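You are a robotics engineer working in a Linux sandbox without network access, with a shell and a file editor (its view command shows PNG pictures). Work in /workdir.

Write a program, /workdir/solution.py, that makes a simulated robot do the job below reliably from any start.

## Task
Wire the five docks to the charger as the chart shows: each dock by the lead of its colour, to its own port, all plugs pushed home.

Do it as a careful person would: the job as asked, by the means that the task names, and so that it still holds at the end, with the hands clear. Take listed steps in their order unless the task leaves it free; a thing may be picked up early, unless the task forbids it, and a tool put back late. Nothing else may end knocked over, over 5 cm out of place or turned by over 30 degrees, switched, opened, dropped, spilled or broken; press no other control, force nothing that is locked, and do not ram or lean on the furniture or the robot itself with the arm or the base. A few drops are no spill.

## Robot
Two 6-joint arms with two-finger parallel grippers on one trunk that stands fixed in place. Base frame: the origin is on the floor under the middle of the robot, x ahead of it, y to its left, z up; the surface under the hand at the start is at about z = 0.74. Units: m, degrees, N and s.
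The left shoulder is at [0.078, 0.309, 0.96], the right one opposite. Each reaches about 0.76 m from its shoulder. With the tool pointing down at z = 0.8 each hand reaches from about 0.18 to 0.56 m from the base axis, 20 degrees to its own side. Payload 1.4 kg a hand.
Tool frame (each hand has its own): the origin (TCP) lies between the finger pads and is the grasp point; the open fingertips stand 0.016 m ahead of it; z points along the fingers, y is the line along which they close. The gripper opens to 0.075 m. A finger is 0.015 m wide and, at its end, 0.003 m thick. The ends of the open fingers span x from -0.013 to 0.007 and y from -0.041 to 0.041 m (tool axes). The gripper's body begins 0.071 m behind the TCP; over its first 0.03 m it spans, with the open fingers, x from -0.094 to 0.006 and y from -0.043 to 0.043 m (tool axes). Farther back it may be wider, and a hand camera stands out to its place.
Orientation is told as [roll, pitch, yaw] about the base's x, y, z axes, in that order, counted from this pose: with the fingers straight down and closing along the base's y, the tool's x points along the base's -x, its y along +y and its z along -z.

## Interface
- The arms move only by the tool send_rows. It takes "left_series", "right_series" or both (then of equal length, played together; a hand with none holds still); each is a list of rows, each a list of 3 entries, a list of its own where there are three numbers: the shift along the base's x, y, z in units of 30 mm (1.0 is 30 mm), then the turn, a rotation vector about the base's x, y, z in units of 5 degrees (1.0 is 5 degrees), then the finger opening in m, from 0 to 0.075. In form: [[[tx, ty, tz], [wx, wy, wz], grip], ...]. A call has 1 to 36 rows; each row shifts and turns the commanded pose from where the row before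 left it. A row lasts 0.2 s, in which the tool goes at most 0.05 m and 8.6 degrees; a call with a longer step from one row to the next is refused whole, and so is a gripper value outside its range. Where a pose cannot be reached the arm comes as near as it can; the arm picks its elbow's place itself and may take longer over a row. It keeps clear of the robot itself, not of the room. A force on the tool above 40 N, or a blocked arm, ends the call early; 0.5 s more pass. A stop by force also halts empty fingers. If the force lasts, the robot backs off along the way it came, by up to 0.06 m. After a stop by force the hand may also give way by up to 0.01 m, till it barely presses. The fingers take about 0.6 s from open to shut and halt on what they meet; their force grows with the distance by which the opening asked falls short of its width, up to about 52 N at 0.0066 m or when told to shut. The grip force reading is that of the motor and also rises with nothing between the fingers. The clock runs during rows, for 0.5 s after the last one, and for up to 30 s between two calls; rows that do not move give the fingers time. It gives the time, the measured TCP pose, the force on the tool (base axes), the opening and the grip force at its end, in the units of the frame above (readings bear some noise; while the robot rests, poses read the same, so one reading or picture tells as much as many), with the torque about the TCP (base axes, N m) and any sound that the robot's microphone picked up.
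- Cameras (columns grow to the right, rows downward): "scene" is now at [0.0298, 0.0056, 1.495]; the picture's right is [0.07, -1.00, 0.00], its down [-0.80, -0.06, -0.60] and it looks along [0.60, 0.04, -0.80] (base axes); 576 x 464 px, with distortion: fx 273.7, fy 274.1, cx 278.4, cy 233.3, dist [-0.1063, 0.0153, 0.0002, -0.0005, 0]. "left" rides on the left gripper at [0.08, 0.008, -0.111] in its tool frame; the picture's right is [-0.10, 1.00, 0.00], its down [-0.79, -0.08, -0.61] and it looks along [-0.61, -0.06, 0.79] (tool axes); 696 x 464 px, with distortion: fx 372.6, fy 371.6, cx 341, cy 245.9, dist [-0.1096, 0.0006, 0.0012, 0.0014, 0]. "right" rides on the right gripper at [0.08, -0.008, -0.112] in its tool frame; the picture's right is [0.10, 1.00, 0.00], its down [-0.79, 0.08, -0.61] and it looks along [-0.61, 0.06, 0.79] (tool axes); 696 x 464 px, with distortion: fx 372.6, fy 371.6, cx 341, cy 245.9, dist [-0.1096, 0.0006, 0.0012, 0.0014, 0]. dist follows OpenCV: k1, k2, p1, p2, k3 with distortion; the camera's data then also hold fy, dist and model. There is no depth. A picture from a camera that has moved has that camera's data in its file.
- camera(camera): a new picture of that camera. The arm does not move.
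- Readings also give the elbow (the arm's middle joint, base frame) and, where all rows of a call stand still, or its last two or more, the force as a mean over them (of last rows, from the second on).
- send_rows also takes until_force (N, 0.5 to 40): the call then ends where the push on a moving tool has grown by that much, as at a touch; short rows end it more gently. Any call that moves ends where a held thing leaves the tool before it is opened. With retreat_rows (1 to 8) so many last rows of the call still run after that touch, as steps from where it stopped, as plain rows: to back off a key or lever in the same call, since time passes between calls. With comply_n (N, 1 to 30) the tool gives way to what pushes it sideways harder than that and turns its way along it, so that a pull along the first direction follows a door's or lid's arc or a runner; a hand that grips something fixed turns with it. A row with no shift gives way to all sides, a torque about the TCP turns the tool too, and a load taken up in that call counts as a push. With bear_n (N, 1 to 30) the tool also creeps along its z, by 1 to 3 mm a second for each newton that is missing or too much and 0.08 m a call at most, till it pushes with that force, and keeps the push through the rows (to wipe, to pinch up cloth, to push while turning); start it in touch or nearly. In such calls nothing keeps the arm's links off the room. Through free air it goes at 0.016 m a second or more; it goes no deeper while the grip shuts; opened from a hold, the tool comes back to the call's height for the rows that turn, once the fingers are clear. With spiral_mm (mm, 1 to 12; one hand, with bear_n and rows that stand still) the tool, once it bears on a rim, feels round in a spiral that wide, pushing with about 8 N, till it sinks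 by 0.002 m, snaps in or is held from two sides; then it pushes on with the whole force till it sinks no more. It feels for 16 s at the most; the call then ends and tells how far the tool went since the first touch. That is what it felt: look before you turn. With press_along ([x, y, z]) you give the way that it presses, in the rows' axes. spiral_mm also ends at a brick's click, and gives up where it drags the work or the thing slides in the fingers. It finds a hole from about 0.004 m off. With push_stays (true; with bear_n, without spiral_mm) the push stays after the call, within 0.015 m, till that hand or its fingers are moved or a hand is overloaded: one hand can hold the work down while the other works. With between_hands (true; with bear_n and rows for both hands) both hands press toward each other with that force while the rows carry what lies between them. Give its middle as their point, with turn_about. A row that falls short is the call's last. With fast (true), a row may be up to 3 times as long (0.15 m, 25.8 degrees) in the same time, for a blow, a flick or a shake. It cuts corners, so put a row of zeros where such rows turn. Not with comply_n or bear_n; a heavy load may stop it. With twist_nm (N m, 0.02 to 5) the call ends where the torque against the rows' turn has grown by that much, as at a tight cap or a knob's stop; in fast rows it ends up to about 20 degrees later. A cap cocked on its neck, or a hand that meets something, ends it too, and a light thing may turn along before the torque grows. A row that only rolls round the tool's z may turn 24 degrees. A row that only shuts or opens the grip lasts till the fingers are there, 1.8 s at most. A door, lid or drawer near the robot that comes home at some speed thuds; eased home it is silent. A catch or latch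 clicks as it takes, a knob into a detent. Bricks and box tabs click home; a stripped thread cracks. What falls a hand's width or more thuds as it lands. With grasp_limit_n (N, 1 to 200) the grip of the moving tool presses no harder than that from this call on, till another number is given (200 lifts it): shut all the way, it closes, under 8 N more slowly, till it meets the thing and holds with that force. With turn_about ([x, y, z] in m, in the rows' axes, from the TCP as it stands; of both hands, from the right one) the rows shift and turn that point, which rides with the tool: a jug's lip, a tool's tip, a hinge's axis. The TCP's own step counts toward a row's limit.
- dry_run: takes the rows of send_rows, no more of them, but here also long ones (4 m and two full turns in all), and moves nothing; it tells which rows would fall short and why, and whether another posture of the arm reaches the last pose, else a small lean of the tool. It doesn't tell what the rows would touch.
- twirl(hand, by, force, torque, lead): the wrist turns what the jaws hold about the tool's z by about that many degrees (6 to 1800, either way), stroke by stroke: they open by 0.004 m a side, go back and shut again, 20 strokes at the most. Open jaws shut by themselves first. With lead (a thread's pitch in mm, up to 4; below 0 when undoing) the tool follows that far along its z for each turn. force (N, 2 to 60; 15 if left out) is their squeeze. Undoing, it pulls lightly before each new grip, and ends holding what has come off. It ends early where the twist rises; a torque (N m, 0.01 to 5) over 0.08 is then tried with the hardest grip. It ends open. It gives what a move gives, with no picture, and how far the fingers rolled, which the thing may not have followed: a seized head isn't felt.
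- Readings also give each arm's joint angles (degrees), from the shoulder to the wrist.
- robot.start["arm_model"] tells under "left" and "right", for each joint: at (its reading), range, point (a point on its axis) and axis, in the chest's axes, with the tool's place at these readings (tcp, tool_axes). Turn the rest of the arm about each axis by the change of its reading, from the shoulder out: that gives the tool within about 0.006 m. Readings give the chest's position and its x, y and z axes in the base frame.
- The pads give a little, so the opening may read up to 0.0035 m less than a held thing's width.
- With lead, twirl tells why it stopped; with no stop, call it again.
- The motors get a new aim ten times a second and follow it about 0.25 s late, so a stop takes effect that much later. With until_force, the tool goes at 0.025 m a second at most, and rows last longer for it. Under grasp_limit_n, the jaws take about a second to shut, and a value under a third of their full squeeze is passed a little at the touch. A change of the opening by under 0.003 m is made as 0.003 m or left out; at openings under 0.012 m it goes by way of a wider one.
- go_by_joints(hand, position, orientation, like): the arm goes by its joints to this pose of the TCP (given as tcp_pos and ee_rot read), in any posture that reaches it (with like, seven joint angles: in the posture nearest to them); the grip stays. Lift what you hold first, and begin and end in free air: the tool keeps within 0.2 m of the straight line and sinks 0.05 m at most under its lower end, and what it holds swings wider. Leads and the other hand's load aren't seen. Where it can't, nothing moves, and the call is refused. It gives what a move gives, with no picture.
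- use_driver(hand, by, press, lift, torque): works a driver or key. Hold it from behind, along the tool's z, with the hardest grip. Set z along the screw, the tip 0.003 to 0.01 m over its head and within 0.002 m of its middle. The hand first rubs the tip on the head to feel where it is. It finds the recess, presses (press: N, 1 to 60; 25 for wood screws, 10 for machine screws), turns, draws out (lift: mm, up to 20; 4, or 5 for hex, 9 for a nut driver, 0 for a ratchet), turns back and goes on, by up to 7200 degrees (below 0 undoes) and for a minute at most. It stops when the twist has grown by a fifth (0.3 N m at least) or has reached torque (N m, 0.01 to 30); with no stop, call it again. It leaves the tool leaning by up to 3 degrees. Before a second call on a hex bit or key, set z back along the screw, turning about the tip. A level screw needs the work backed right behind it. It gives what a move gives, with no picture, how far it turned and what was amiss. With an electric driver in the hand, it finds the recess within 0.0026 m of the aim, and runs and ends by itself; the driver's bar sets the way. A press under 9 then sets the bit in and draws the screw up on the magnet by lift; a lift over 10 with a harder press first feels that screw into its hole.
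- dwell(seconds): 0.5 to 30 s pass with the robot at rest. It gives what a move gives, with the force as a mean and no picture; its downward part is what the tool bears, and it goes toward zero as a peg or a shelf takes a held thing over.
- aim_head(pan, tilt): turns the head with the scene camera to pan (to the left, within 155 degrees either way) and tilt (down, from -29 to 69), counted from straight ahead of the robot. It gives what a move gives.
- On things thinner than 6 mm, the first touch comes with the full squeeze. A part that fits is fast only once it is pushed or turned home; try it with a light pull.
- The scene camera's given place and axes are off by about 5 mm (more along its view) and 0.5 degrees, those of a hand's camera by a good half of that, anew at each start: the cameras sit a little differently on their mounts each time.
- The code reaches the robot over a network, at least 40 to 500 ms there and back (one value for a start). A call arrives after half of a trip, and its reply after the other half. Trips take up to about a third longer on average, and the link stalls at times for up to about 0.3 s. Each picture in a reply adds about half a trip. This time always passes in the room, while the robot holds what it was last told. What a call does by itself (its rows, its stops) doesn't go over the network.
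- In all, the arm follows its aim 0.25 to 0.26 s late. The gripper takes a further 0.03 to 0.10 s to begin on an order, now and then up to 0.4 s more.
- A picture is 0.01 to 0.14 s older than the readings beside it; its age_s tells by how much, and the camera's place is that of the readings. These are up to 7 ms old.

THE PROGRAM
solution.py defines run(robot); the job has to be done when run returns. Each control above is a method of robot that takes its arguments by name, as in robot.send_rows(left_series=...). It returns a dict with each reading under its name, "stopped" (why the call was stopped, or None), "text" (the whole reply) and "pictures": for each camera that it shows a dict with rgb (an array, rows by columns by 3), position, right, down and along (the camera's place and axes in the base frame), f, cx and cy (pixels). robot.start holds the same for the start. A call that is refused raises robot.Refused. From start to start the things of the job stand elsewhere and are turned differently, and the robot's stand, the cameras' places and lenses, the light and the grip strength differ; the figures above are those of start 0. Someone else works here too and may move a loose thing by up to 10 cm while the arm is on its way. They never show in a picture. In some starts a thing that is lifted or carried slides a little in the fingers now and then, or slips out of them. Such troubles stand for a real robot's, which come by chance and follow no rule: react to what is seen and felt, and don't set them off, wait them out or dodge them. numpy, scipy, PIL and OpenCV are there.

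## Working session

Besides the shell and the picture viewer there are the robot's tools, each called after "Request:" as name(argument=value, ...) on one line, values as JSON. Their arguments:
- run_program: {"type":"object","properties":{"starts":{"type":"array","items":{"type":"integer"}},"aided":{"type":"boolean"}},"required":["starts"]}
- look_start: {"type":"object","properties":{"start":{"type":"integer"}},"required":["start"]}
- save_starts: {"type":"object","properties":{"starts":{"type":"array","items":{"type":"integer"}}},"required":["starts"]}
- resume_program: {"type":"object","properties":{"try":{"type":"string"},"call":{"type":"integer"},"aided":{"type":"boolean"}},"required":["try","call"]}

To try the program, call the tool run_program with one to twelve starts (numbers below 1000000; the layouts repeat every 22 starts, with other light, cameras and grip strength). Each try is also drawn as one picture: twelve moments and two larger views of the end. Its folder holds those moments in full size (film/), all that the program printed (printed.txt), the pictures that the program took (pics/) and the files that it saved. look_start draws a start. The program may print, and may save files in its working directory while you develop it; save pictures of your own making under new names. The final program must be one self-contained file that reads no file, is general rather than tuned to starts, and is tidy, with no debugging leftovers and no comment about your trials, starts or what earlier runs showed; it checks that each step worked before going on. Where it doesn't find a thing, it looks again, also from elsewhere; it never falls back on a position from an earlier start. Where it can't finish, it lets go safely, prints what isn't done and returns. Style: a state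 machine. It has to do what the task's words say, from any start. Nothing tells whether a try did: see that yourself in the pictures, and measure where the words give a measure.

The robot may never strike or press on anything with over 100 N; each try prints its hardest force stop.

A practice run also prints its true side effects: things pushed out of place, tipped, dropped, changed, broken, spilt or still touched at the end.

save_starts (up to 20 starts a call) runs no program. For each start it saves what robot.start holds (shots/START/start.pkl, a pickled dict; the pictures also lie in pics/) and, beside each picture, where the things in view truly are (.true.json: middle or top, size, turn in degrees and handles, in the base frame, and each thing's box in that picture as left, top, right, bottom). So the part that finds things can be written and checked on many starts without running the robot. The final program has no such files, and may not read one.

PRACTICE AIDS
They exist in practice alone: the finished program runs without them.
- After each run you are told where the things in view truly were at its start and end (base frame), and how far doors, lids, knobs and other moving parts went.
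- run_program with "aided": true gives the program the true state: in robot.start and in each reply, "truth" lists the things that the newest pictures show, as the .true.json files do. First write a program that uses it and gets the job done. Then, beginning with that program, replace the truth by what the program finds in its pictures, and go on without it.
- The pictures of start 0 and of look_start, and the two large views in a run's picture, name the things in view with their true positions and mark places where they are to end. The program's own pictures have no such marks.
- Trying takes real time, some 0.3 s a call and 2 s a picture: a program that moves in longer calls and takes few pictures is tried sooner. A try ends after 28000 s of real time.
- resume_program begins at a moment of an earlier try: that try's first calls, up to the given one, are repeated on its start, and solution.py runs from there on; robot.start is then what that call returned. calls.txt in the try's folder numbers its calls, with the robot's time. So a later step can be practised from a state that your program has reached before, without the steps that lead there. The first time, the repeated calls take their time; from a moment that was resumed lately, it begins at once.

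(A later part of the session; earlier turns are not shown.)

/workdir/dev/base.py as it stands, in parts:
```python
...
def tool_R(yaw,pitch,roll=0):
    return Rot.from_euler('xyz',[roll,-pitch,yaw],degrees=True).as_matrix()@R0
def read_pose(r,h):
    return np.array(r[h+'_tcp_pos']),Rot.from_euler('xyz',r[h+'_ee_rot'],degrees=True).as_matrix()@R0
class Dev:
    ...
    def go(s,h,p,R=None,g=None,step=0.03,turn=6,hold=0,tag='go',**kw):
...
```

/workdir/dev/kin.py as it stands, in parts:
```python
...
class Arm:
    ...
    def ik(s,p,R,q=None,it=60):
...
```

View /workdir/tmp/b.png

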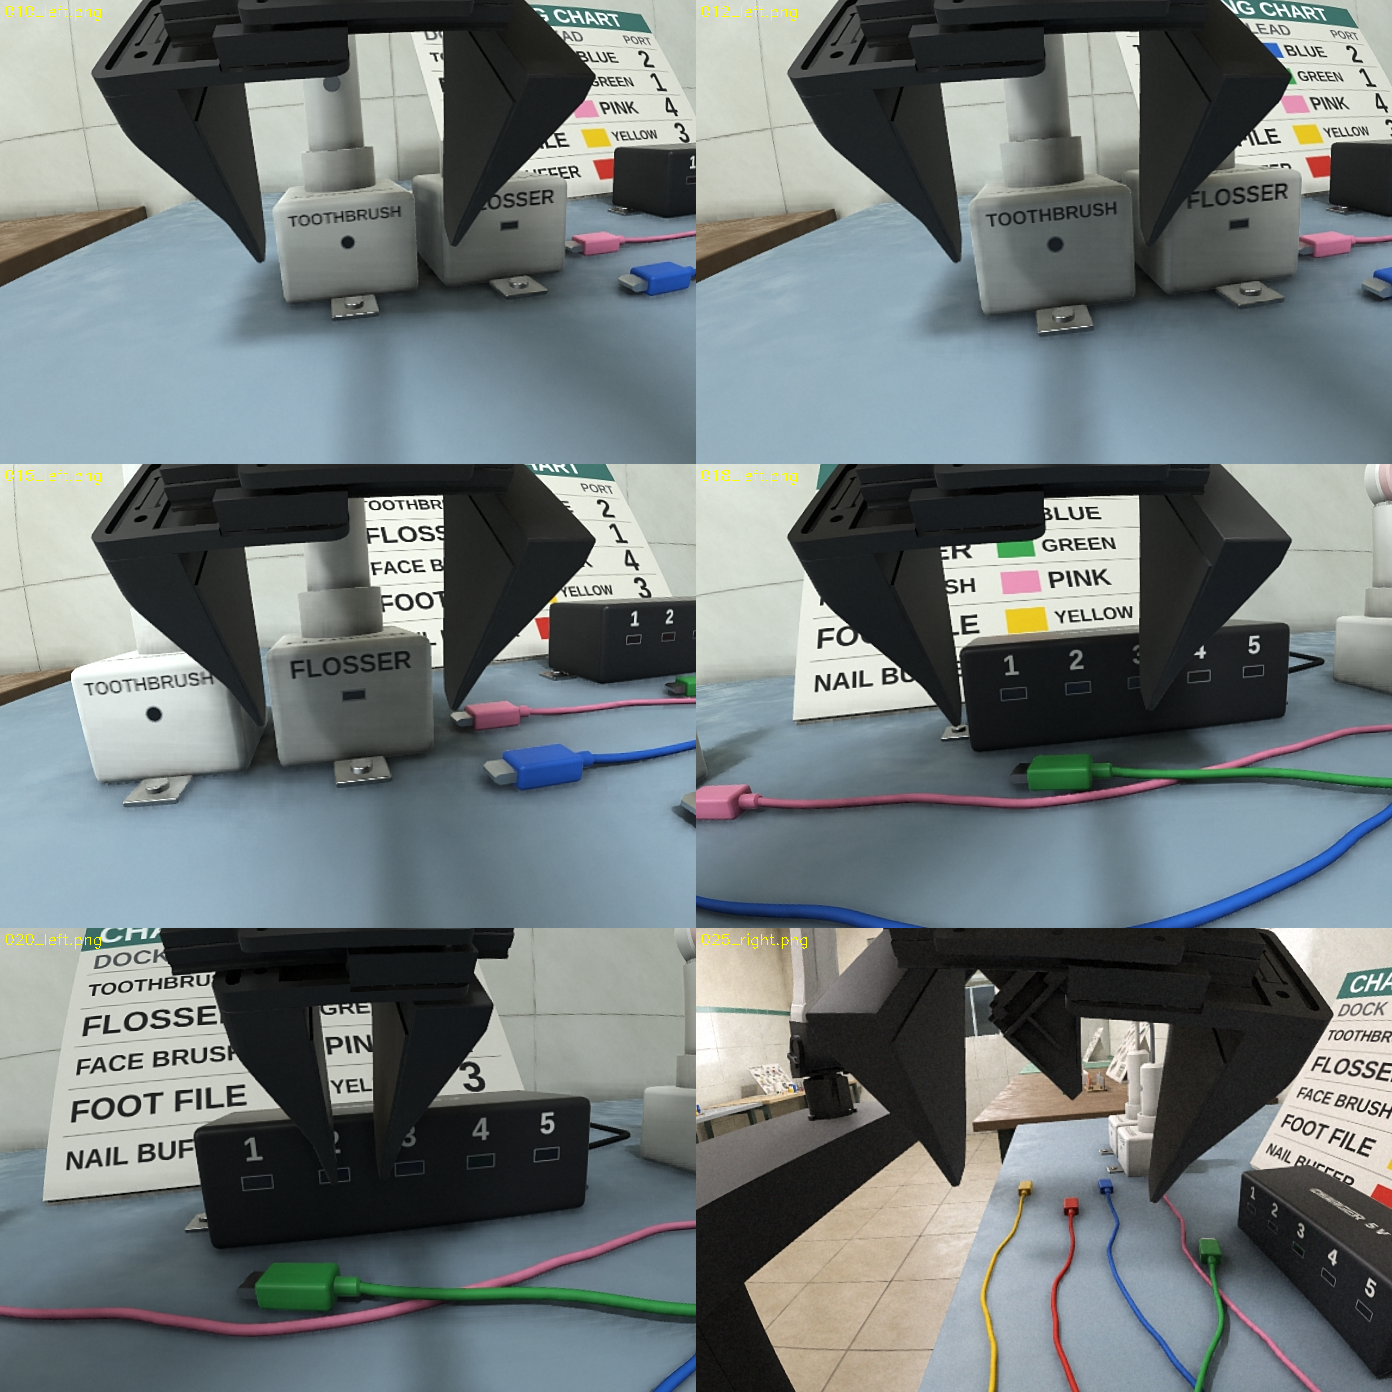

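View /workdir/tmp/a.png

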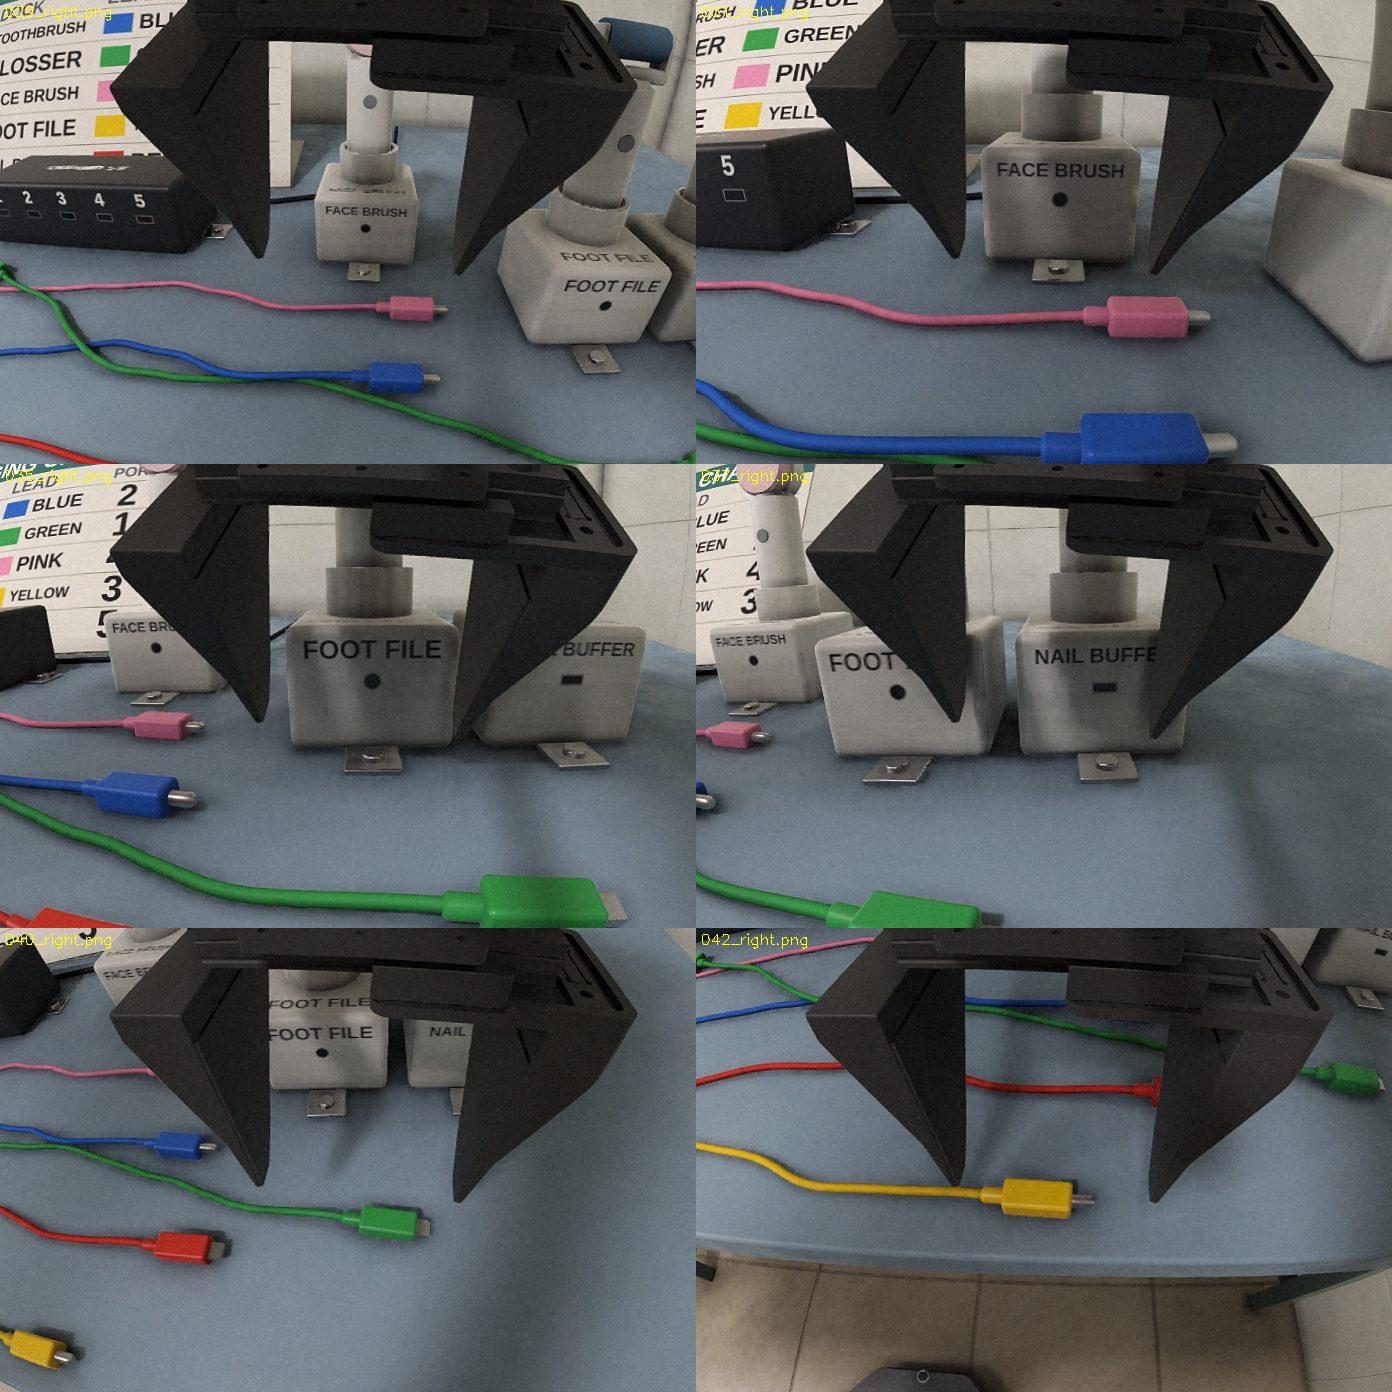

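```bash
cd /workdir; cat > dev/geo.py <<'EOF'
import numpy as np, cv2
from scipy.spatial.transform import Rotation as Rot
from scipy.optimize import least_squares
np.set_printoptions(precision=4,suppress=True,linewidth=200)
class Cam:
    def __init__(s,p,R=None,t=None):
        s.K=np.array([[p['f'],0,p['cx']],[0,p.get('fy',p['f']),p['cy']],[0,0,1.]]); s.D=np.array(p['dist'],float)
        s.R=np.array([p['right'],p['down'],p['along']]).T if R is None else R
        u,_,v=np.linalg.svd(s.R); s.R=u@v
        s.t=np.array(p['position'],float) if t is None else t
        s.p=p
    def moved(s,x):
        return Cam(s.p,Rot.from_rotvec(x[:3]).as_matrix()@s.R,s.t+x[3:6])
    def proj(s,P):
        Q=(np.asarray(P,float)-s.t)@s.R
        x=Q[...,0]/Q[...,2]; y=Q[...,1]/Q[...,2]; r=x*x+y*y; k1,k2,p1,p2,k3=s.D
        g=1+r*(k1+r*(k2+r*k3))
        return np.stack([s.K[0,0]*(x*g+2*p1*x*y+p2*(r+2*x*x))+s.K[0,2], s.K[1,1]*(y*g+p1*(r+2*y*y)+2*p2*x*y)+s.K[1,2]],-1)
    def ray(s,uv):
        uv=np.asarray(uv,float)
        n=cv2.undistortPointsIter(uv.reshape(-1,1,2),s.K,s.D,None,None,(3,40,1e-9)).reshape(uv.shape)
        return np.concatenate([n,np.ones(uv.shape[:-1]+(1,))],-1)@s.R.T
    def on_plane(s,uv,axis,val):
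        d=s.ray(uv); return s.t+d*((val-s.t[axis])/d[...,axis])[...,None]
EOF
cat > dev/a1.py <<'EOF'
import pickle,sys; sys.path.insert(0,'/workdir/dev')
from geo import *
L=pickle.load(open('runs/004_start0/log.pkl','rb'))
for tag,r in L:
    if r['pictures'] and tag in('r6','l4','scene'):
        print(tag,list(r.keys()),[ (t['name'],t.get('box')) for t in r['truth']])
print(L[-3][0],L[-3][1]['truth'][:3]); print(L[-2][0],L[-2][1]['truth'][:3])
im=[r for t,r in L if t=='r2'][0]['pictures']['right']['rgb'][::-1,::-1,::-1]
im2=[r for t,r in L if t=='l6'][0]['pictures']['left']['rgb'][::-1,::-1,::-1]
a=cv2.resize(im[120:464,270:570],None,fx=3,fy=3,interpolation=cv2.INTER_CUBIC)
b=cv2.resize(im2[120:464,180:420],None,fx=3,fy=3,interpolation=cv2.INTER_CUBIC)
cv2.imwrite('tmp/a.png',np.hstack([a,b]))
EOF
python3 dev/a1.py; ls runs/004_start0/pics | head -3
```

```text
scene ['stopped', 'text', 'taken', 'truth', 'pictures'] [('blue lead', None), ('blue flat plug', None), ('blue small plug', None), ('green lead', None), ('green flat plug', None), ('green small plug', None), ('pink lead', None), ('pink flat plug', None), ('pink small plug', None), ('yellow lead', None), ('yellow flat plug', None), ('yellow small plug', None), ('red lead', None), ('red flat plug', None), ('red small plug', None), ('cordless nail buffer', None)]
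l4 ['stopped', 'text', 'taken', 'truth', 'pictures'] [('blue lead', None), ('blue flat plug', None), ('blue small plug', None), ('green lead', None), ('green flat plug', None), ('green small plug', None), ('pink lead', None), ('pink flat plug', None), ('pink small plug', None), ('yellow lead', None), ('yellow flat plug', None), ('yellow small plug', None), ('red lead', None), ('red flat plug', None), ('red small plug', None), ('cordless flosser', None)]
r6 ['stopped', 'text', 'taken', 'truth', 'pictures'] [('blue lead', None), ('blue flat plug', None), ('blue small plug', None), ('green lead', None), ('green flat plug', None), ('green small plug', None), ('pink lead', None), ('pink flat plug', None), ('pink small plug', None), ('yellow lead', None), ('yellow flat plug', None), ('yellow small plug', None), ('red lead', None), ('red flat plug', None), ('red small plug', None), ('cordless foot file', None)]
r5 [{'name': 'blue lead', 'centre': [0.449, -0.058, 0.743], 'corners': [[0.45, 0.168, 0.745], [0.442, -0.284, 0.746], [0.442, -0.284, 0.746], [0.45, 0.168, 0.745]], 'top_z': 0.746}, {'name': 'blue flat plug', 'centre': [0.45, 0.189, 0.745], 'size': [0.017, 0.011, 0.046], 'yaw': 2.0, 'tilt': 90, 'foot_top_z': [0.74, 0.751]}, {'name': 'blue small plug', 'centre': [0.44, -0.305, 0.746], 'size': [0.013, 0.011, 0.046], 'yaw': 174.0, 'tilt': 90, 'foot_top_z': [0.74, 0.751]}]
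go [{'name': 'blue lead', 'centre': [0.449, -0.058, 0.743], 'corners': [[0.45, 0.168, 0.745], [0.442, -0.284, 0.746], [0.442, -0.284, 0.746], [0.45, 0.168, 0.745]], 'top_z': 0.746}, {'name': 'blue flat plug', 'centre': [0.45, 0.189, 0.745], 'size': [0.017, 0.011, 0.046], 'yaw': 2.0, 'tilt': 90, 'foot_top_z': [0.74, 0.751]}, {'name': 'blue small plug', 'centre': [0.44, -0.305, 0.746], 'size': [0.013, 0.011, 0.046], 'yaw': 174.0, 'tilt': 90, 'foot_top_z': [0.74, 0.751]}]
000_left.json
000_left.png
000_right.json
```

View /workdir/tmp/a.png

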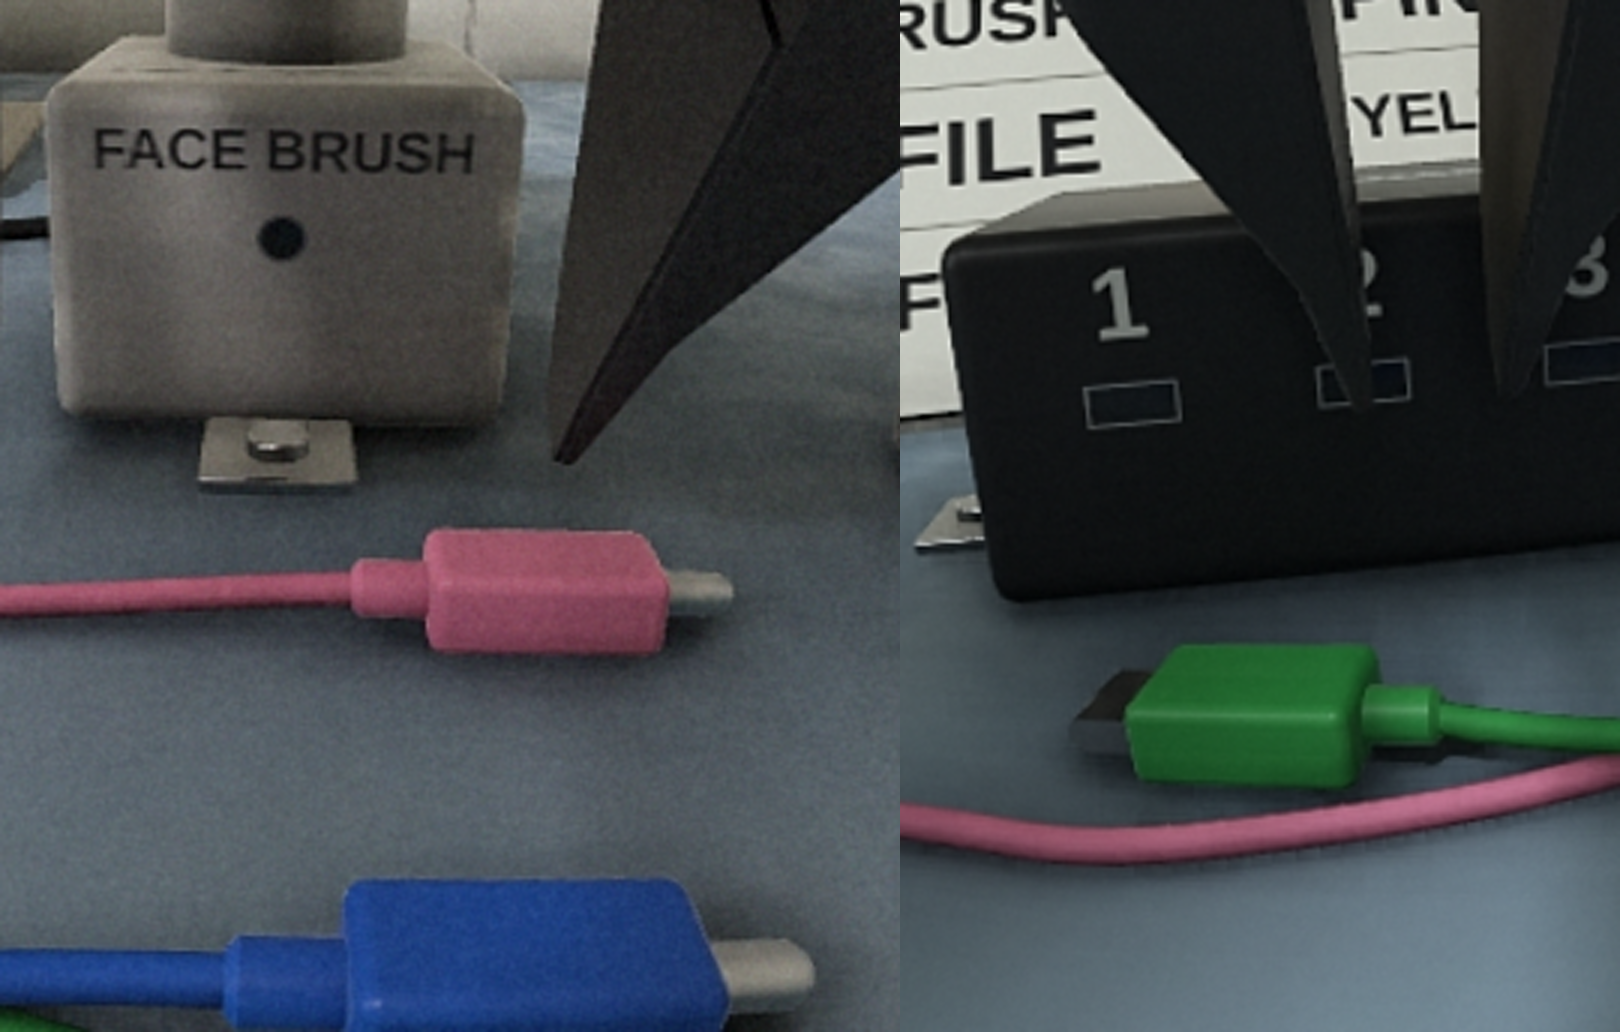

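```bash
cd /workdir; cat > dev/a2.py <<'EOF'
import pickle,sys,json,itertools; sys.path.insert(0,'/workdir/dev')
from geo import *
def corners(t):
    c=np.array(t['centre']); w,h,l=t['size']; a=np.radians(t['yaw'])
    ex=np.array([np.cos(a),np.sin(a),0]); ez=np.array([-np.sin(a),np.cos(a),0]); ey=np.array([0,0,1.])
    if t['tilt']<45: ez,ey=ey,ez
    return np.array([c+i*w/2*ex+j*h/2*ey+k*l/2*ez for i,j,k in itertools.product((-1,1),repeat=3)])
for s in range(22):
    d=pickle.load(open(f'shots/{s}/start.pkl','rb'))
    for c in ['left','right','scene']:
        cam=Cam(d['pictures'][c])
        T=[t for t in json.load(open(f'shots/{s}/pics/000_{c}.true.json'))['things'] if 'box' in t and 'size' in t]
        if len(T)<6: continue
        def res(x):
            C=cam.moved(x); o=[]
            for t in T:
                uv=C.proj(corners(t)); o+=list(np.r_[uv.min(0),uv.max(0)]-t['box'])
            return np.array(o)
        r=least_squares(res,np.zeros(6),loss='soft_l1')
        out=''
        if c!='scene':
            tcp=np.array(d[c+'_tcp_pos']); C=cam.moved(r.x)
            out='tcp err mm %s'%((C.t+C.R@cam.R.T@(tcp-cam.t)-tcp)*1000).round(1)
        print(s,c,len(T),'rot',np.degrees(r.x[:3]).round(1),'mm',(r.x[3:]*1000).round(1),out,'rms %.2f'%np.sqrt((r.fun**2).mean()))
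EOF
python3 dev/a2.py
```

```text
0 left 7 rot [ 2.6 -2.8  0.1] mm [-32.4  -7.5  16.4] tcp err mm [-27.2  -2.3  20.1] rms 8.45
0 right 10 rot [-1.5  5.4 -4.4] mm [13.   5.2  7.8] tcp err mm [ 2.4 -3.6  0.6] rms 2.33
0 scene 10 rot [0.8 0.9 0.3] mm [  6.  -15.3   7.5]  rms 1.64
1 left 11 rot [ 0.5 -0.7 -4.2] mm [-8.   7.7 -2. ] tcp err mm [-7.4  2.6 -1. ] rms 5.17
1 right 11 rot [ 1.4 -1.2 -1. ] mm [-2.3 -6.4 -5.5] tcp err mm [ 0.2 -5.  -3.5] rms 6.65
1 scene 7 rot [2.7 6.6 0.7] mm [ 75.6 -41.7  24.1]  rms 2.49
2 left 10 rot [-1.3  0.9 -0.3] mm [3.3 6.4 0.5] tcp err mm [ 1.5  3.4 -0.4] rms 2.31
2 right 11 rot [-0.8 -1.2  1.1] mm [ 2.   5.8 -4.3] tcp err mm [ 4.2  5.8 -2.7] rms 4.39
2 scene 8 rot [ 0.9 -0.4  0.1] mm [ 2.7 -4.1 -4.5]  rms 2.26
3 left 11 rot [ 1.  -3.3 -0.8] mm [-16.1  -3.3  -6.8] tcp err mm [-9.9 -2.7 -2.1] rms 5.67
3 right 11 rot [-1.4 -1.3  2.6] mm [ 3.1 -2.1 -3.5] tcp err mm [ 5.1 -1.  -1.9] rms 2.99
3 scene 10 rot [ 0.5  1.  -0.1] mm [ 8.1 -1.8  5.1]  rms 2.26
4 left 9 rot [1.9 0.7 3.1] mm [10.4 -7.7  0.3] tcp err mm [ 9.3  0.3 -0.8] rms 3.14
4 right 10 rot [-0.7  1.8 -4.4] mm [-1.7  7.3 -1.4] tcp err mm [-4.7 -0.1 -3.9] rms 5.71
4 scene 11 rot [1.  1.5 0.7] mm [ 11.8 -14.9  13.9]  rms 3.71
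5 left 8 rot [-0.3 -1.1 -2.3] mm [-28.   -9.8  25.1] tcp err mm [-26.1 -13.6  26.8] rms 6.87
5 right 11 rot [ 0.1 -0.  -1.8] mm [4.9 6.2 7.8] tcp err mm [5.2 3.8 7.8] rms 7.45
5 scene 11 rot [ 0.3  1.9 -0. ] mm [18.1  4.6 13. ]  rms 1.84
6 left 10 rot [ 2.7  2.2 -0.5] mm [ 2.7  3.2 10.1] tcp err mm [-1.7  7.9  6.8] rms 5.77
6 right 11 rot [ 0.4 -1.4 -4.7] mm [-3.6  9.3 -4.1] tcp err mm [-0.6  3.3 -2. ] rms 2.86
6 scene 8 rot [-0.4 -0.1 -0.2] mm [ 7.1 13.   3. ]  rms 2.35
7 left 11 rot [ 0.7 -2.3 -0.9] mm [-12.1  -2.8  -5.8] tcp err mm [-7.7 -2.7 -2.6] rms 7.07
7 right 10 rot [ 0.7 -0.5  2.5] mm [-6.3 -7.6 -3.8] tcp err mm [-5.8 -2.6 -2.9] rms 12.51
7 scene 9 rot [-0.1  0.7 -0.4] mm [11.6  0.1 10.8]  rms 3.37
8 left 11 rot [ 0.4 -1.1  1.8] mm [ 5.4 -5.5  8.1] tcp err mm [ 7.7 -2.3  9.6] rms 3.48
8 right 10 rot [-2.4 -0.8  1.8] mm [-1.6  2.8  1.9] tcp err mm [-0.1  0.8  2.8] rms 2.42
8 scene 8 rot [2.1 4.3 0.8] mm [ 56.9 -48.8  29.1]  rms 3.76
9 left 11 rot [ 1.4 -1.1  1.9] mm [-7.4 -7.4 -3. ] tcp err mm [-5.  -1.9 -1.6] rms 3.90
9 right 9 rot [-1.2 -2.3  0. ] mm [-10.5   4.1  -3.1] tcp err mm [-6.   1.8 -0. ] rms 7.42
9 scene 10 rot [-0.4  1.8  0. ] mm [15.5  5.5  9.6]  rms 1.49
10 left 11 rot [ 1.6  2.5 -1.8] mm [ 7.   1.7 10.3] tcp err mm [1.8 2.3 6.7] rms 2.68
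10 right 11 rot [-1.1 -1.7 -0.8] mm [-4.6  4.5 -4.1] tcp err mm [-1.3  1.2 -1.9] rms 10.87
10 scene 9 rot [ 0.5  0.9 -0.3] mm [17.8  0.6  4.2]  rms 2.85
11 left 7 rot [ 2.7 -0.6  0.9] mm [-20.6 -15.2  30.8] tcp err mm [-19.3  -8.7  31.5] rms 9.94
11 right 11 rot [-1.1  1.   0.7] mm [ 2.4 -2.9 -1. ] tcp err mm [ 0.3 -4.2 -2.5] rms 3.54
11 scene 10 rot [0.3 1.7 0.2] mm [24.4 -6.  19.2]  rms 1.89
12 left 11 rot [-1.4 -2.7 -3.4] mm [-16.8  10.    2.4] tcp err mm [-12.4   2.4   6.5] rms 5.22
12 right 11 rot [ 2.5 -3.1  2.8] mm [-9.2  3.4 -6.9] tcp err mm [-3.9 12.3 -1.9] rms 5.13
12 scene 9 rot [-0.1 -3.4 -0.4] mm [-41.3   5.4 -22.4]  rms 2.75
13 left 10 rot [0.6 2.5 2.4] mm [ 3.2 -1.6  5.5] tcp err mm [-1.3  3.   2. ] rms 9.61
13 right 10 rot [-2.1  2.5 -2.1] mm [ 9.9 -0.6 -1.7] tcp err mm [ 5.2 -7.5 -5.5] rms 6.84
13 scene 9 rot [-0.1  0.6 -0.1] mm [ 6.5 -3.3  0.3]  rms 2.29
14 left 11 rot [ 3.4 -0.5  1.8] mm [  6.6 -12.6   2.7] tcp err mm [ 7.8 -3.5  3.1] rms 3.28
14 right 10 rot [-1.7  3.3  1.5] mm [ 8.5 -0.3  9.5] tcp err mm [ 1.7 -1.8  4.8] rms 2.94
14 scene 8 rot [ 1.2 -1.2  0.6] mm [-20.9 -21.1 -11.2]  rms 7.76
15 left 11 rot [ 1.5 -1.1  5.7] mm [ -8.6 -14.8  -1.2] tcp err mm [-6.1 -3.7  0.3] rms 5.09
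15 right 10 rot [ 0.8 -1.2  0.3] mm [-3.   2.3  0.2] tcp err mm [-0.7  4.2  2.1] rms 4.60
15 scene 8 rot [-1.2  1.3 -0.3] mm [18.1 20.2 10.9]  rms 3.93
16 left 11 rot [ 2.3 10.8  0.2] mm [43.  -5.7 32.3] tcp err mm [21.  -0.7 19. ] rms 4.08
16 right 6 rot [-4.8 -1.4  0.8] mm [-16.3  12.4   8.5] tcp err mm [-13.7   4.2  10.2] rms 6.54
16 scene 9 rot [ 0.9  1.4 -0. ] mm [26.8 -5.5  8.9]  rms 1.77
17 left 11 rot [ 1.1  0.7 -0.3] mm [0.2 2.3 0.5] tcp err mm [-1.2  4.  -0.6] rms 9.69
17 right 11 rot [-1.7  1.6  1.4] mm [-3.  -8.6  3.8] tcp err mm [ -6.5 -10.    1.3] rms 10.88
17 scene 8 rot [-0.5  0.8 -0.2] mm [12.8 -0.6  3.4]  rms 1.04
18 left 11 rot [0.  3.1 1.4] mm [17.8 -4.8  9.1] tcp err mm [11.9 -2.8  4.9] rms 5.99
18 right 6 rot [ 0.9 -2.2 -2.5] mm [-6.8  9.  -4.1] tcp err mm [-2.2  7.3 -0.9] rms 5.14
18 scene 11 rot [-0.6  0.8 -0.6] mm [ 8.8 -0.9  3.4]  rms 1.59
19 left 10 rot [ 0.7 -0.5  1.1] mm [-2.5 -4.1  5.3] tcp err mm [-1.3 -1.1  6. ] rms 2.38
19 right 8 rot [0.6 5.5 0.9] mm [16.5 -5.7 47.8] tcp err mm [ 5.3 -3.3 40.7] rms 8.40
19 scene 9 rot [0.1 0.7 0. ] mm [ 1.6  2.1 12.7]  rms 3.76
20 left 11 rot [ 0.8 -1.1 -2.9] mm [-8.2  1.9  2.6] tcp err mm [-6.6 -0.7  4. ] rms 10.54
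20 right 9 rot [ 1.7 -2.9  4.5] mm [-7.8 -2.1  0.3] tcp err mm [-3.4  7.5  4.8] rms 4.73
20 scene 8 rot [-1.7  0.3 -0.6] mm [-3.7 38.3 -2.9]  rms 6.12
21 left 11 rot [-0.9 -3.3 -0.6] mm [-7.2 -8.7 -3.7] tcp err mm [ -1.1 -11.4   1.3] rms 3.10
21 right 10 rot [ 1.4 -3.6 -0.8] mm [-15.4   4.6  -8.3] tcp err mm [-8.4  6.2 -2.8] rms 3.76
21 scene 11 rot [1.7 2.1 0.6] mm [ 27.2 -23.3   8.4]  rms 4.24
```

```bash
cd /workdir; cat > dev/e2.py <<'EOF'
def run(robot):
    d=Dev(robot); out=[]
    def rec(tag,r):
        out.append((tag,d.cmd['left'],{k:v for k,v in r.items() if k not in('pictures','truth')}))
    try:
        p=np.array([0.42,0.2,0.86]); R=tool_R(0,35)
        rec('go',d.go('left',p,R))
        for t in (0.5,0.5,1,2,4): rec('dwell',robot.dwell(seconds=t))
        for ax in (2,1,0):
            for sg,n in ((1,8),(-1,14),(1,6)):
                for k in range(n):
                    p=p+np.eye(3)[ax]*0.0015*sg
                    rec('step%d'%ax,d.go('left',p,R))
                rec('dwell',robot.dwell(seconds=2))
        for sg,n in ((1,5),(-1,10),(1,5)):
            for k in range(n):
                R=Rot.from_rotvec([0,0.7*sg,0],degrees=True).as_matrix()@R
                rec('rot',d.go('left',p,R))
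        r=robot.dry_run(left_series=[[[20,0,0],[0,0,0],0.07]]); print(r)
    finally:
        pickle.dump(out,open('id.pkl','wb'))
EOF
cat dev/base.py dev/e2.py > solution.py
```

```text
(no output)
```

Request:
run_program(starts=[0,5])

```text
start 0: the program ran to its end; ended at 155 s after 120 calls; force stops 0; side effects: none; picture: runs/005_start0/film.png
truly, at the start (base frame, m): blue lead middle [0.449, -0.026, 0.743]; blue flat plug middle [0.45, 0.218, 0.745], turned -1.0 degrees; blue small plug middle [0.456, -0.27, 0.746], turned -178.0 degrees; green lead middle [0.451, -0.186, 0.744]; green flat plug middle [0.519, 0.048, 0.746], turned -17.0 degrees; green small plug middle [0.393, -0.422, 0.745], turned 166.0 degrees; pink lead middle [0.514, -0.037, 0.742]; pink flat plug middle [0.516, 0.209, 0.745], turned 0.0 degrees; pink small plug middle [0.511, -0.283, 0.745], turned 180.0 degrees; yellow lead middle [0.332, -0.012, 0.742]; yellow flat plug middle [0.344, 0.234, 0.745], turned -3.0 degrees; yellow small plug middle [0.32, -0.258, 0.745], turned 177.0 degrees; red lead middle [0.389, -0.079, 0.742]; red flat plug middle [0.402, 0.167, 0.745], turned -3.0 degrees; red small plug middle [0.377, -0.323, 0.745], turned 177.0 degrees; cordless toothbrush middle [0.533, 0.38, 0.883], turned -90.0 degrees
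truly, at the end (base frame, m): blue lead middle [0.449, -0.026, 0.743]; blue flat plug middle [0.45, 0.218, 0.745], turned -1.0 degrees; blue small plug middle [0.456, -0.27, 0.746], turned -178.0 degrees; green lead middle [0.451, -0.186, 0.744]; green flat plug middle [0.519, 0.048, 0.746], turned -17.0 degrees; green small plug middle [0.393, -0.422, 0.745], turned 166.0 degrees; pink lead middle [0.514, -0.037, 0.742]; pink flat plug middle [0.516, 0.209, 0.745], turned 0.0 degrees; pink small plug middle [0.511, -0.283, 0.745], turned 180.0 degrees; yellow lead middle [0.332, -0.012, 0.742]; yellow flat plug middle [0.344, 0.234, 0.745], turned -3.0 degrees; yellow small plug middle [0.32, -0.258, 0.745], turned 177.0 degrees; red lead middle [0.389, -0.079, 0.742]; red flat plug middle [0.402, 0.167, 0.745], turned -3.0 degrees; red small plug middle [0.377, -0.323, 0.745], turned 177.0 degrees; cordless flosser middle [0.533, 0.29, 0.881], turned -90.0 degrees
.2  1. ] deg [ 0.16 -1.1  -0.29] F [-6.4, 1.2, 0.0] w 0.075 None clk 137.3 rt 0.6 []
go left cmd [0.42 0.2  0.86] err mm [-1.6 -0.3  1. ] deg [ 0.33 -1.1  -0.29] F [-6.6, 2.1, -0.6] w 0.075 None clk 138.4 rt 0.7 []
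go left cmd [0.42 0.2  0.86] err mm [-1.8  0.1  1. ] deg [ 0.34 -0.3  -0.29] F [-4.4, 1.3, -1.0] w 0.075 None clk 139.5 rt 0.7 []
go left cmd [0.42 0.2  0.86] err mm [-1.2 -0.2  1.4] deg [ 0.34  0.2  -0.28] F [0.6, -0.9, 1.3] w 0.075 None clk 140.6 rt 0.6 []
go left cmd [0.42 0.2  0.86] err mm [ 1.  -0.9  2.4] deg [ 0.17  0.3  -0.19] F [2.8, -0.6, 2.1] w 0.075 None clk 141.8 rt 0.7 []
go left cmd [0.42 0.2  0.86] err mm [-1.2 -0.2 -2. ] deg [ 0.17  0.9  -0.29] F [3.7, -1.2, 1.7] w 0.075 None clk 142.8 rt 1.0 []
go left cmd [0.42 0.2  0.86] err mm [-1.4 -1.  -3.7] deg [ 0.09  1.1  -0.34] F [4.8, -2.4, 0.5] w 0.075 None clk 143.9 rt 0.6 []
go left cmd [0.42 0.2  0.86] err mm [-1.5 -1.  -4.9] deg [ 0.09  1.5  -0.34] F [5.7, -1.8, -0.1] w 0.075 None clk 144.9 rt 0.7 []
go left cmd [0.42 0.2  0.86] err mm [-2.3 -0.2 -5.9] deg [ 0.17  1.8  -0.28] F [6.0, -0.9, -0.2] w 0.075 None clk 146.1 rt 0.7 []
go left cmd [0.42 0.2  0.86] err mm [-2.2  0.1 -6.8] deg [ 0.   1.9 -0.3] F [6.0, -2.1, -1.4] w 0.075 None clk 147.2 rt 0.7 []
go left cmd [0.42 0.2  0.86] err mm [-1.5  0.3 -5.7] deg [-0.08  1.8  -0.16] F [6.5, -1.0, -1.7] w 0.075 None clk 148.2 rt 0.6 []
go left cmd [0.42 0.2  0.86] err mm [-2.5  0.6 -6.5] deg [-0.24  1.9  -0.18] F [5.9, -1.5, -1.3] w 0.075 None clk 149.3 rt 0.6 []
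go left cmd [0.42 0.2  0.86] err mm [-2.4  0.7 -6.5] deg [-0.24  1.2  -0.08] F [2.9, -0.6, -2.8] w 0.075 None clk 150.5 rt 0.8 []
go left cmd [0.42 0.2  0.86] err mm [-2.3  1.1 -6.4] deg [-0.24  0.5  -0.08] F [0.5, 0.3, -3.1] w 0.075 None clk 151.6 rt 0.6 []
go left cmd [0.42 0.2  0.86] err mm [-3.   0.7 -5.7] deg [-0.08  0.2  -0.16] F [-2.4, 1.8, -3.3] w 0.075 None clk 152.7 rt 0.5 []
go left cmd [0.42 0.2  0.86] err mm [-3.1  1.4 -4.5] deg [-0.  -0.1 -0.1] F [-2.4, 0.9, -2.1] w 0.075 None clk 153.8 rt 0.6 []
go left cmd [0.42 0.2  0.86] err mm [-1.5  0.6 -1.3] deg [ 0.08 -0.6  -0.04] F [-4.4, 1.4, -1.0] w 0.075 None clk 154.9 rt 0.6 []
{'stopped': None, 'text': 'left hand would fall short: row 1 (row 1: the arm is stretched; short by 0.346 m and 0.0 degrees; no clear posture reaches the last pose from here)', 'left hand would fall short': 'row 1 (row 1: the arm is stretched; short by 0.346 m and 0.0 degrees; no clear posture reaches the last pose from here)', 'pictures': {}}

start 5: the program ran to its end; ended at 120 s after 120 calls; force stops 0; side effects: none; picture: runs/005_start5/film.png
truly, at the start (base frame, m): blue lead middle [0.515, -0.065, 0.743]; blue flat plug middle [0.563, 0.176, 0.745], turned -3.0 degrees; blue small plug middle [0.45, -0.302, 0.745], turned 170.0 degrees; green lead middle [0.35, -0.114, 0.742]; green flat plug middle [0.358, 0.132, 0.745], turned -2.0 degrees; green small plug middle [0.341, -0.359, 0.745], turned 178.0 degrees; pink lead middle [0.504, -0.042, 0.742]; pink flat plug middle [0.515, 0.197, 0.745], turned -5.0 degrees; pink small plug middle [0.491, -0.282, 0.745], turned 169.0 degrees; yellow lead middle [0.407, 0.081, 0.743]; yellow flat plug middle [0.426, 0.322, 0.745], turned -5.0 degrees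; yellow small plug middle [0.393, -0.16, 0.745], turned -180.0 degrees; red lead middle [0.417, -0.061, 0.743]; red flat plug middle [0.433, 0.178, 0.745], turned -3.0 degrees; red small plug middle [0.405, -0.302, 0.745], turned 176.0 degrees; cordless toothbrush middle [0.533, 0.38, 0.883], turned -90.0 degrees
truly, at the end (base frame, m): blue lead middle [0.515, -0.065, 0.743]; blue flat plug middle [0.563, 0.176, 0.745], turned -3.0 degrees; blue small plug middle [0.45, -0.302, 0.745], turned 170.0 degrees; green lead middle [0.35, -0.114, 0.742]; green flat plug middle [0.358, 0.132, 0.745], turned -2.0 degrees; green small plug middle [0.341, -0.359, 0.745], turned 178.0 degrees; pink lead middle [0.504, -0.042, 0.742]; pink flat plug middle [0.515, 0.197, 0.745], turned -5.0 degrees; pink small plug middle [0.491, -0.282, 0.745], turned 169.0 degrees; yellow lead middle [0.407, 0.081, 0.743]; yellow flat plug middle [0.426, 0.322, 0.745], turned -5.0 degrees; yellow small plug middle [0.393, -0.16, 0.745], turned -180.0 degrees; red lead middle [0.417, -0.061, 0.743]; red flat plug middle [0.433, 0.178, 0.745], turned -3.0 degrees; red small plug middle [0.405, -0.302, 0.745], turned 176.0 degrees; cordless flosser middle [0.533, 0.29, 0.881], turned -90.0 degrees
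 0.7  1.2] deg [ 0.34 -1.    0.12] F [-5.4, 1.6, -0.9] w 0.075 None clk 107.3 rt 0.4 []
go left cmd [0.42 0.2  0.86] err mm [-0.8  0.3  2.2] deg [ 0.25 -1.    0.06] F [-5.9, 1.1, -0.9] w 0.075 None clk 108.1 rt 0.4 []
go left cmd [0.42 0.2  0.86] err mm [-1.5  0.4  1.8] deg [ 0.25 -0.2  -0.04] F [-2.3, 0.6, 0.8] w 0.075 None clk 108.9 rt 0.4 []
go left cmd [0.42 0.2  0.86] err mm [ 0.5 -0.1  2.7] deg [ 0.17 -0.    0.01] F [0.6, -1.8, 2.3] w 0.075 None clk 109.7 rt 0.4 []
go left cmd [0.42 0.2  0.86] err mm [ 0.  -0.6  1.6] deg [0.17 0.4  0.01] F [3.1, -1.1, 1.4] w 0.075 None clk 110.5 rt 0.6 []
go left cmd [0.42 0.2  0.86] err mm [-1.5 -0.3 -1.9] deg [ 0.08  0.9  -0.04] F [3.7, -2.2, 0.3] w 0.075 None clk 111.3 rt 0.5 []
go left cmd [0.42 0.2  0.86] err mm [-0.9 -0.9 -3.2] deg [-0.08  1.1  -0.16] F [4.3, -0.9, 0.6] w 0.075 None clk 112.1 rt 0.4 []
go left cmd [0.42 0.2  0.86] err mm [-2.5 -0.2 -5.9] deg [-0.08  1.7  -0.16] F [6.3, -1.9, -1.9] w 0.075 None clk 112.9 rt 0.4 []
go left cmd [0.42 0.2  0.86] err mm [-2.1 -0.2 -5.4] deg [-0.25  1.7  -0.07] F [7.2, -2.1, -1.9] w 0.075 None clk 113.8 rt 0.4 []
go left cmd [0.42 0.2  0.86] err mm [-1.2 -0.7 -5.9] deg [-0.24  1.8  -0.08] F [6.5, -1.7, -1.9] w 0.075 None clk 114.6 rt 0.4 []
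go left cmd [0.42 0.2  0.86] err mm [-2.3 -0.3 -5.9] deg [-0.08  1.7   0.04] F [6.3, -1.2, -0.4] w 0.075 None clk 115.4 rt 0.5 []
go left cmd [0.42 0.2  0.86] err mm [-1.1 -0.1 -5.2] deg [-0.24  1.7   0.02] F [6.2, -0.9, -0.4] w 0.075 None clk 116.2 rt 0.5 []
go left cmd [0.42 0.2  0.86] err mm [-0.8 -0.3 -5.2] deg [-0.24  0.8   0.12] F [3.6, -0.1, -1.4] w 0.075 None clk 117.0 rt 0.8 []
go left cmd [0.42 0.2  0.86] err mm [-2.9  0.3 -6.4] deg [-0.08  0.6   0.14] F [-1.4, 2.0, -2.6] w 0.075 None clk 117.8 rt 0.5 []
go left cmd [0.42 0.2  0.86] err mm [-3.   0.6 -5.1] deg [-0.   0.4  0.1] F [-2.5, 1.3, -3.6] w 0.075 None clk 118.5 rt 0.5 []
go left cmd [0.42 0.2  0.86] err mm [-3.4  0.8 -4.5] deg [0.08 0.   0.16] F [-3.5, 2.3, -2.3] w 0.075 None clk 119.3 rt 0.5 []
go left cmd [0.42 0.2  0.86] err mm [-2.   0.7 -1.7] deg [ 0.16 -0.5   0.22] F [-4.7, 0.8, -0.6] w 0.075 None clk 120.2 rt 0.5 []
{'stopped': None, 'text': 'left hand would fall short: row 1 (row 1: the arm is stretched; short by 0.347 m and 0.0 degrees; no clear posture reaches the last pose from here)', 'left hand would fall short': 'row 1 (row 1: the arm is stretched; short by 0.347 m and 0.0 degrees; no clear posture reaches the last pose from here)', 'pictures': {}}
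```

```bash
cd /workdir; cat > dev/a3.py <<'EOF'
import pickle,sys; sys.path.insert(0,'/workdir/dev')
from kin import *
from base import read_pose
import matplotlib
EOF
python3 -c "import matplotlib" ; cat > dev/plot.py <<'EOF'
import numpy as np, cv2
COL=[(200,0,0),(0,140,0),(0,0,220),(160,0,160),(0,140,200),(120,120,0),(0,0,0)]
def plot(series,w=1300,h=190,title=''):
    im=np.full((h,w,3),255,np.uint8); a=np.concatenate([np.asarray(s,float) for s in series]); lo,hi=np.nanmin(a),np.nanmax(a)+1e-9
    Y=lambda v:int((h-10)-(v-lo)/(hi-lo)*(h-20))
    if lo<0<hi: cv2.line(im,(50,Y(0)),(w,Y(0)),(200,200,200))
    for k,s in enumerate(series):
        pts=np.array([(50+int(i/(len(s)-1)*(w-60)),Y(v)) for i,v in enumerate(s)])
        cv2.polylines(im,[pts],False,COL[k%7],1,cv2.LINE_AA)
        for p in pts: cv2.circle(im,tuple(map(int,p)),2,COL[k%7],-1)
    cv2.putText(im,'%.2f'%hi,(0,12),0,.4,(0,0,0)); cv2.putText(im,'%.2f'%lo,(0,h-4),0,.4,(0,0,0)); cv2.putText(im,title,(60,12),0,.45,(0,0,0))
    return im
EOF
cat > dev/a3.py <<'EOF'
import pickle,sys; sys.path.insert(0,'/workdir/dev')
from kin import *
from base import read_pose
from plot import *
s=0
L=pickle.load(open(f'runs/005_start{s}/id.pkl','rb'))
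a=Arm(pickle.load(open(f'shots/{s}/start.pkl','rb'))['arm_model']['left'])
QC=[];Q=[];QR=[];P=[];PC=[]
for tag,(p,R),r in L:
    qc,e=a.ik(p,R,it=200); pm,Rm=read_pose(r,'left'); q,e=a.ik(pm,Rm,it=200)
    QC.append(np.degrees(qc));Q.append(np.degrees(q));QR.append(np.array(r['left_joint angles'])[[0,1,3,4,5,6]]);P.append(pm);PC.append(p)
QC,Q,QR,P,PC=map(np.array,(QC,Q,QR,P,PC))
print(np.abs(Q-QR).max(0))
ims=[plot([QC[:,j]-QC[0,j],QR[:,j]-QC[0,j]],title='J%d'%(j+1),h=150) for j in range(6)]
ims+=[plot([(PC[:,j]-PC[0,j])*1e3,(P[:,j]-PC[0,j])*1e3],title='xyz'[j],h=150) for j in range(3)]
cv2.imwrite('tmp/a.png',np.vstack(ims))
EOF
python3 dev/a3.py
```

```text
[0.1109 0.1346 0.1396 0.1278 0.1523 0.1138]Traceback (most recent call last):
  File "<string>", line 1, in <module>
    import matplotlib
ModuleNotFoundError: No module named 'matplotlib'
```

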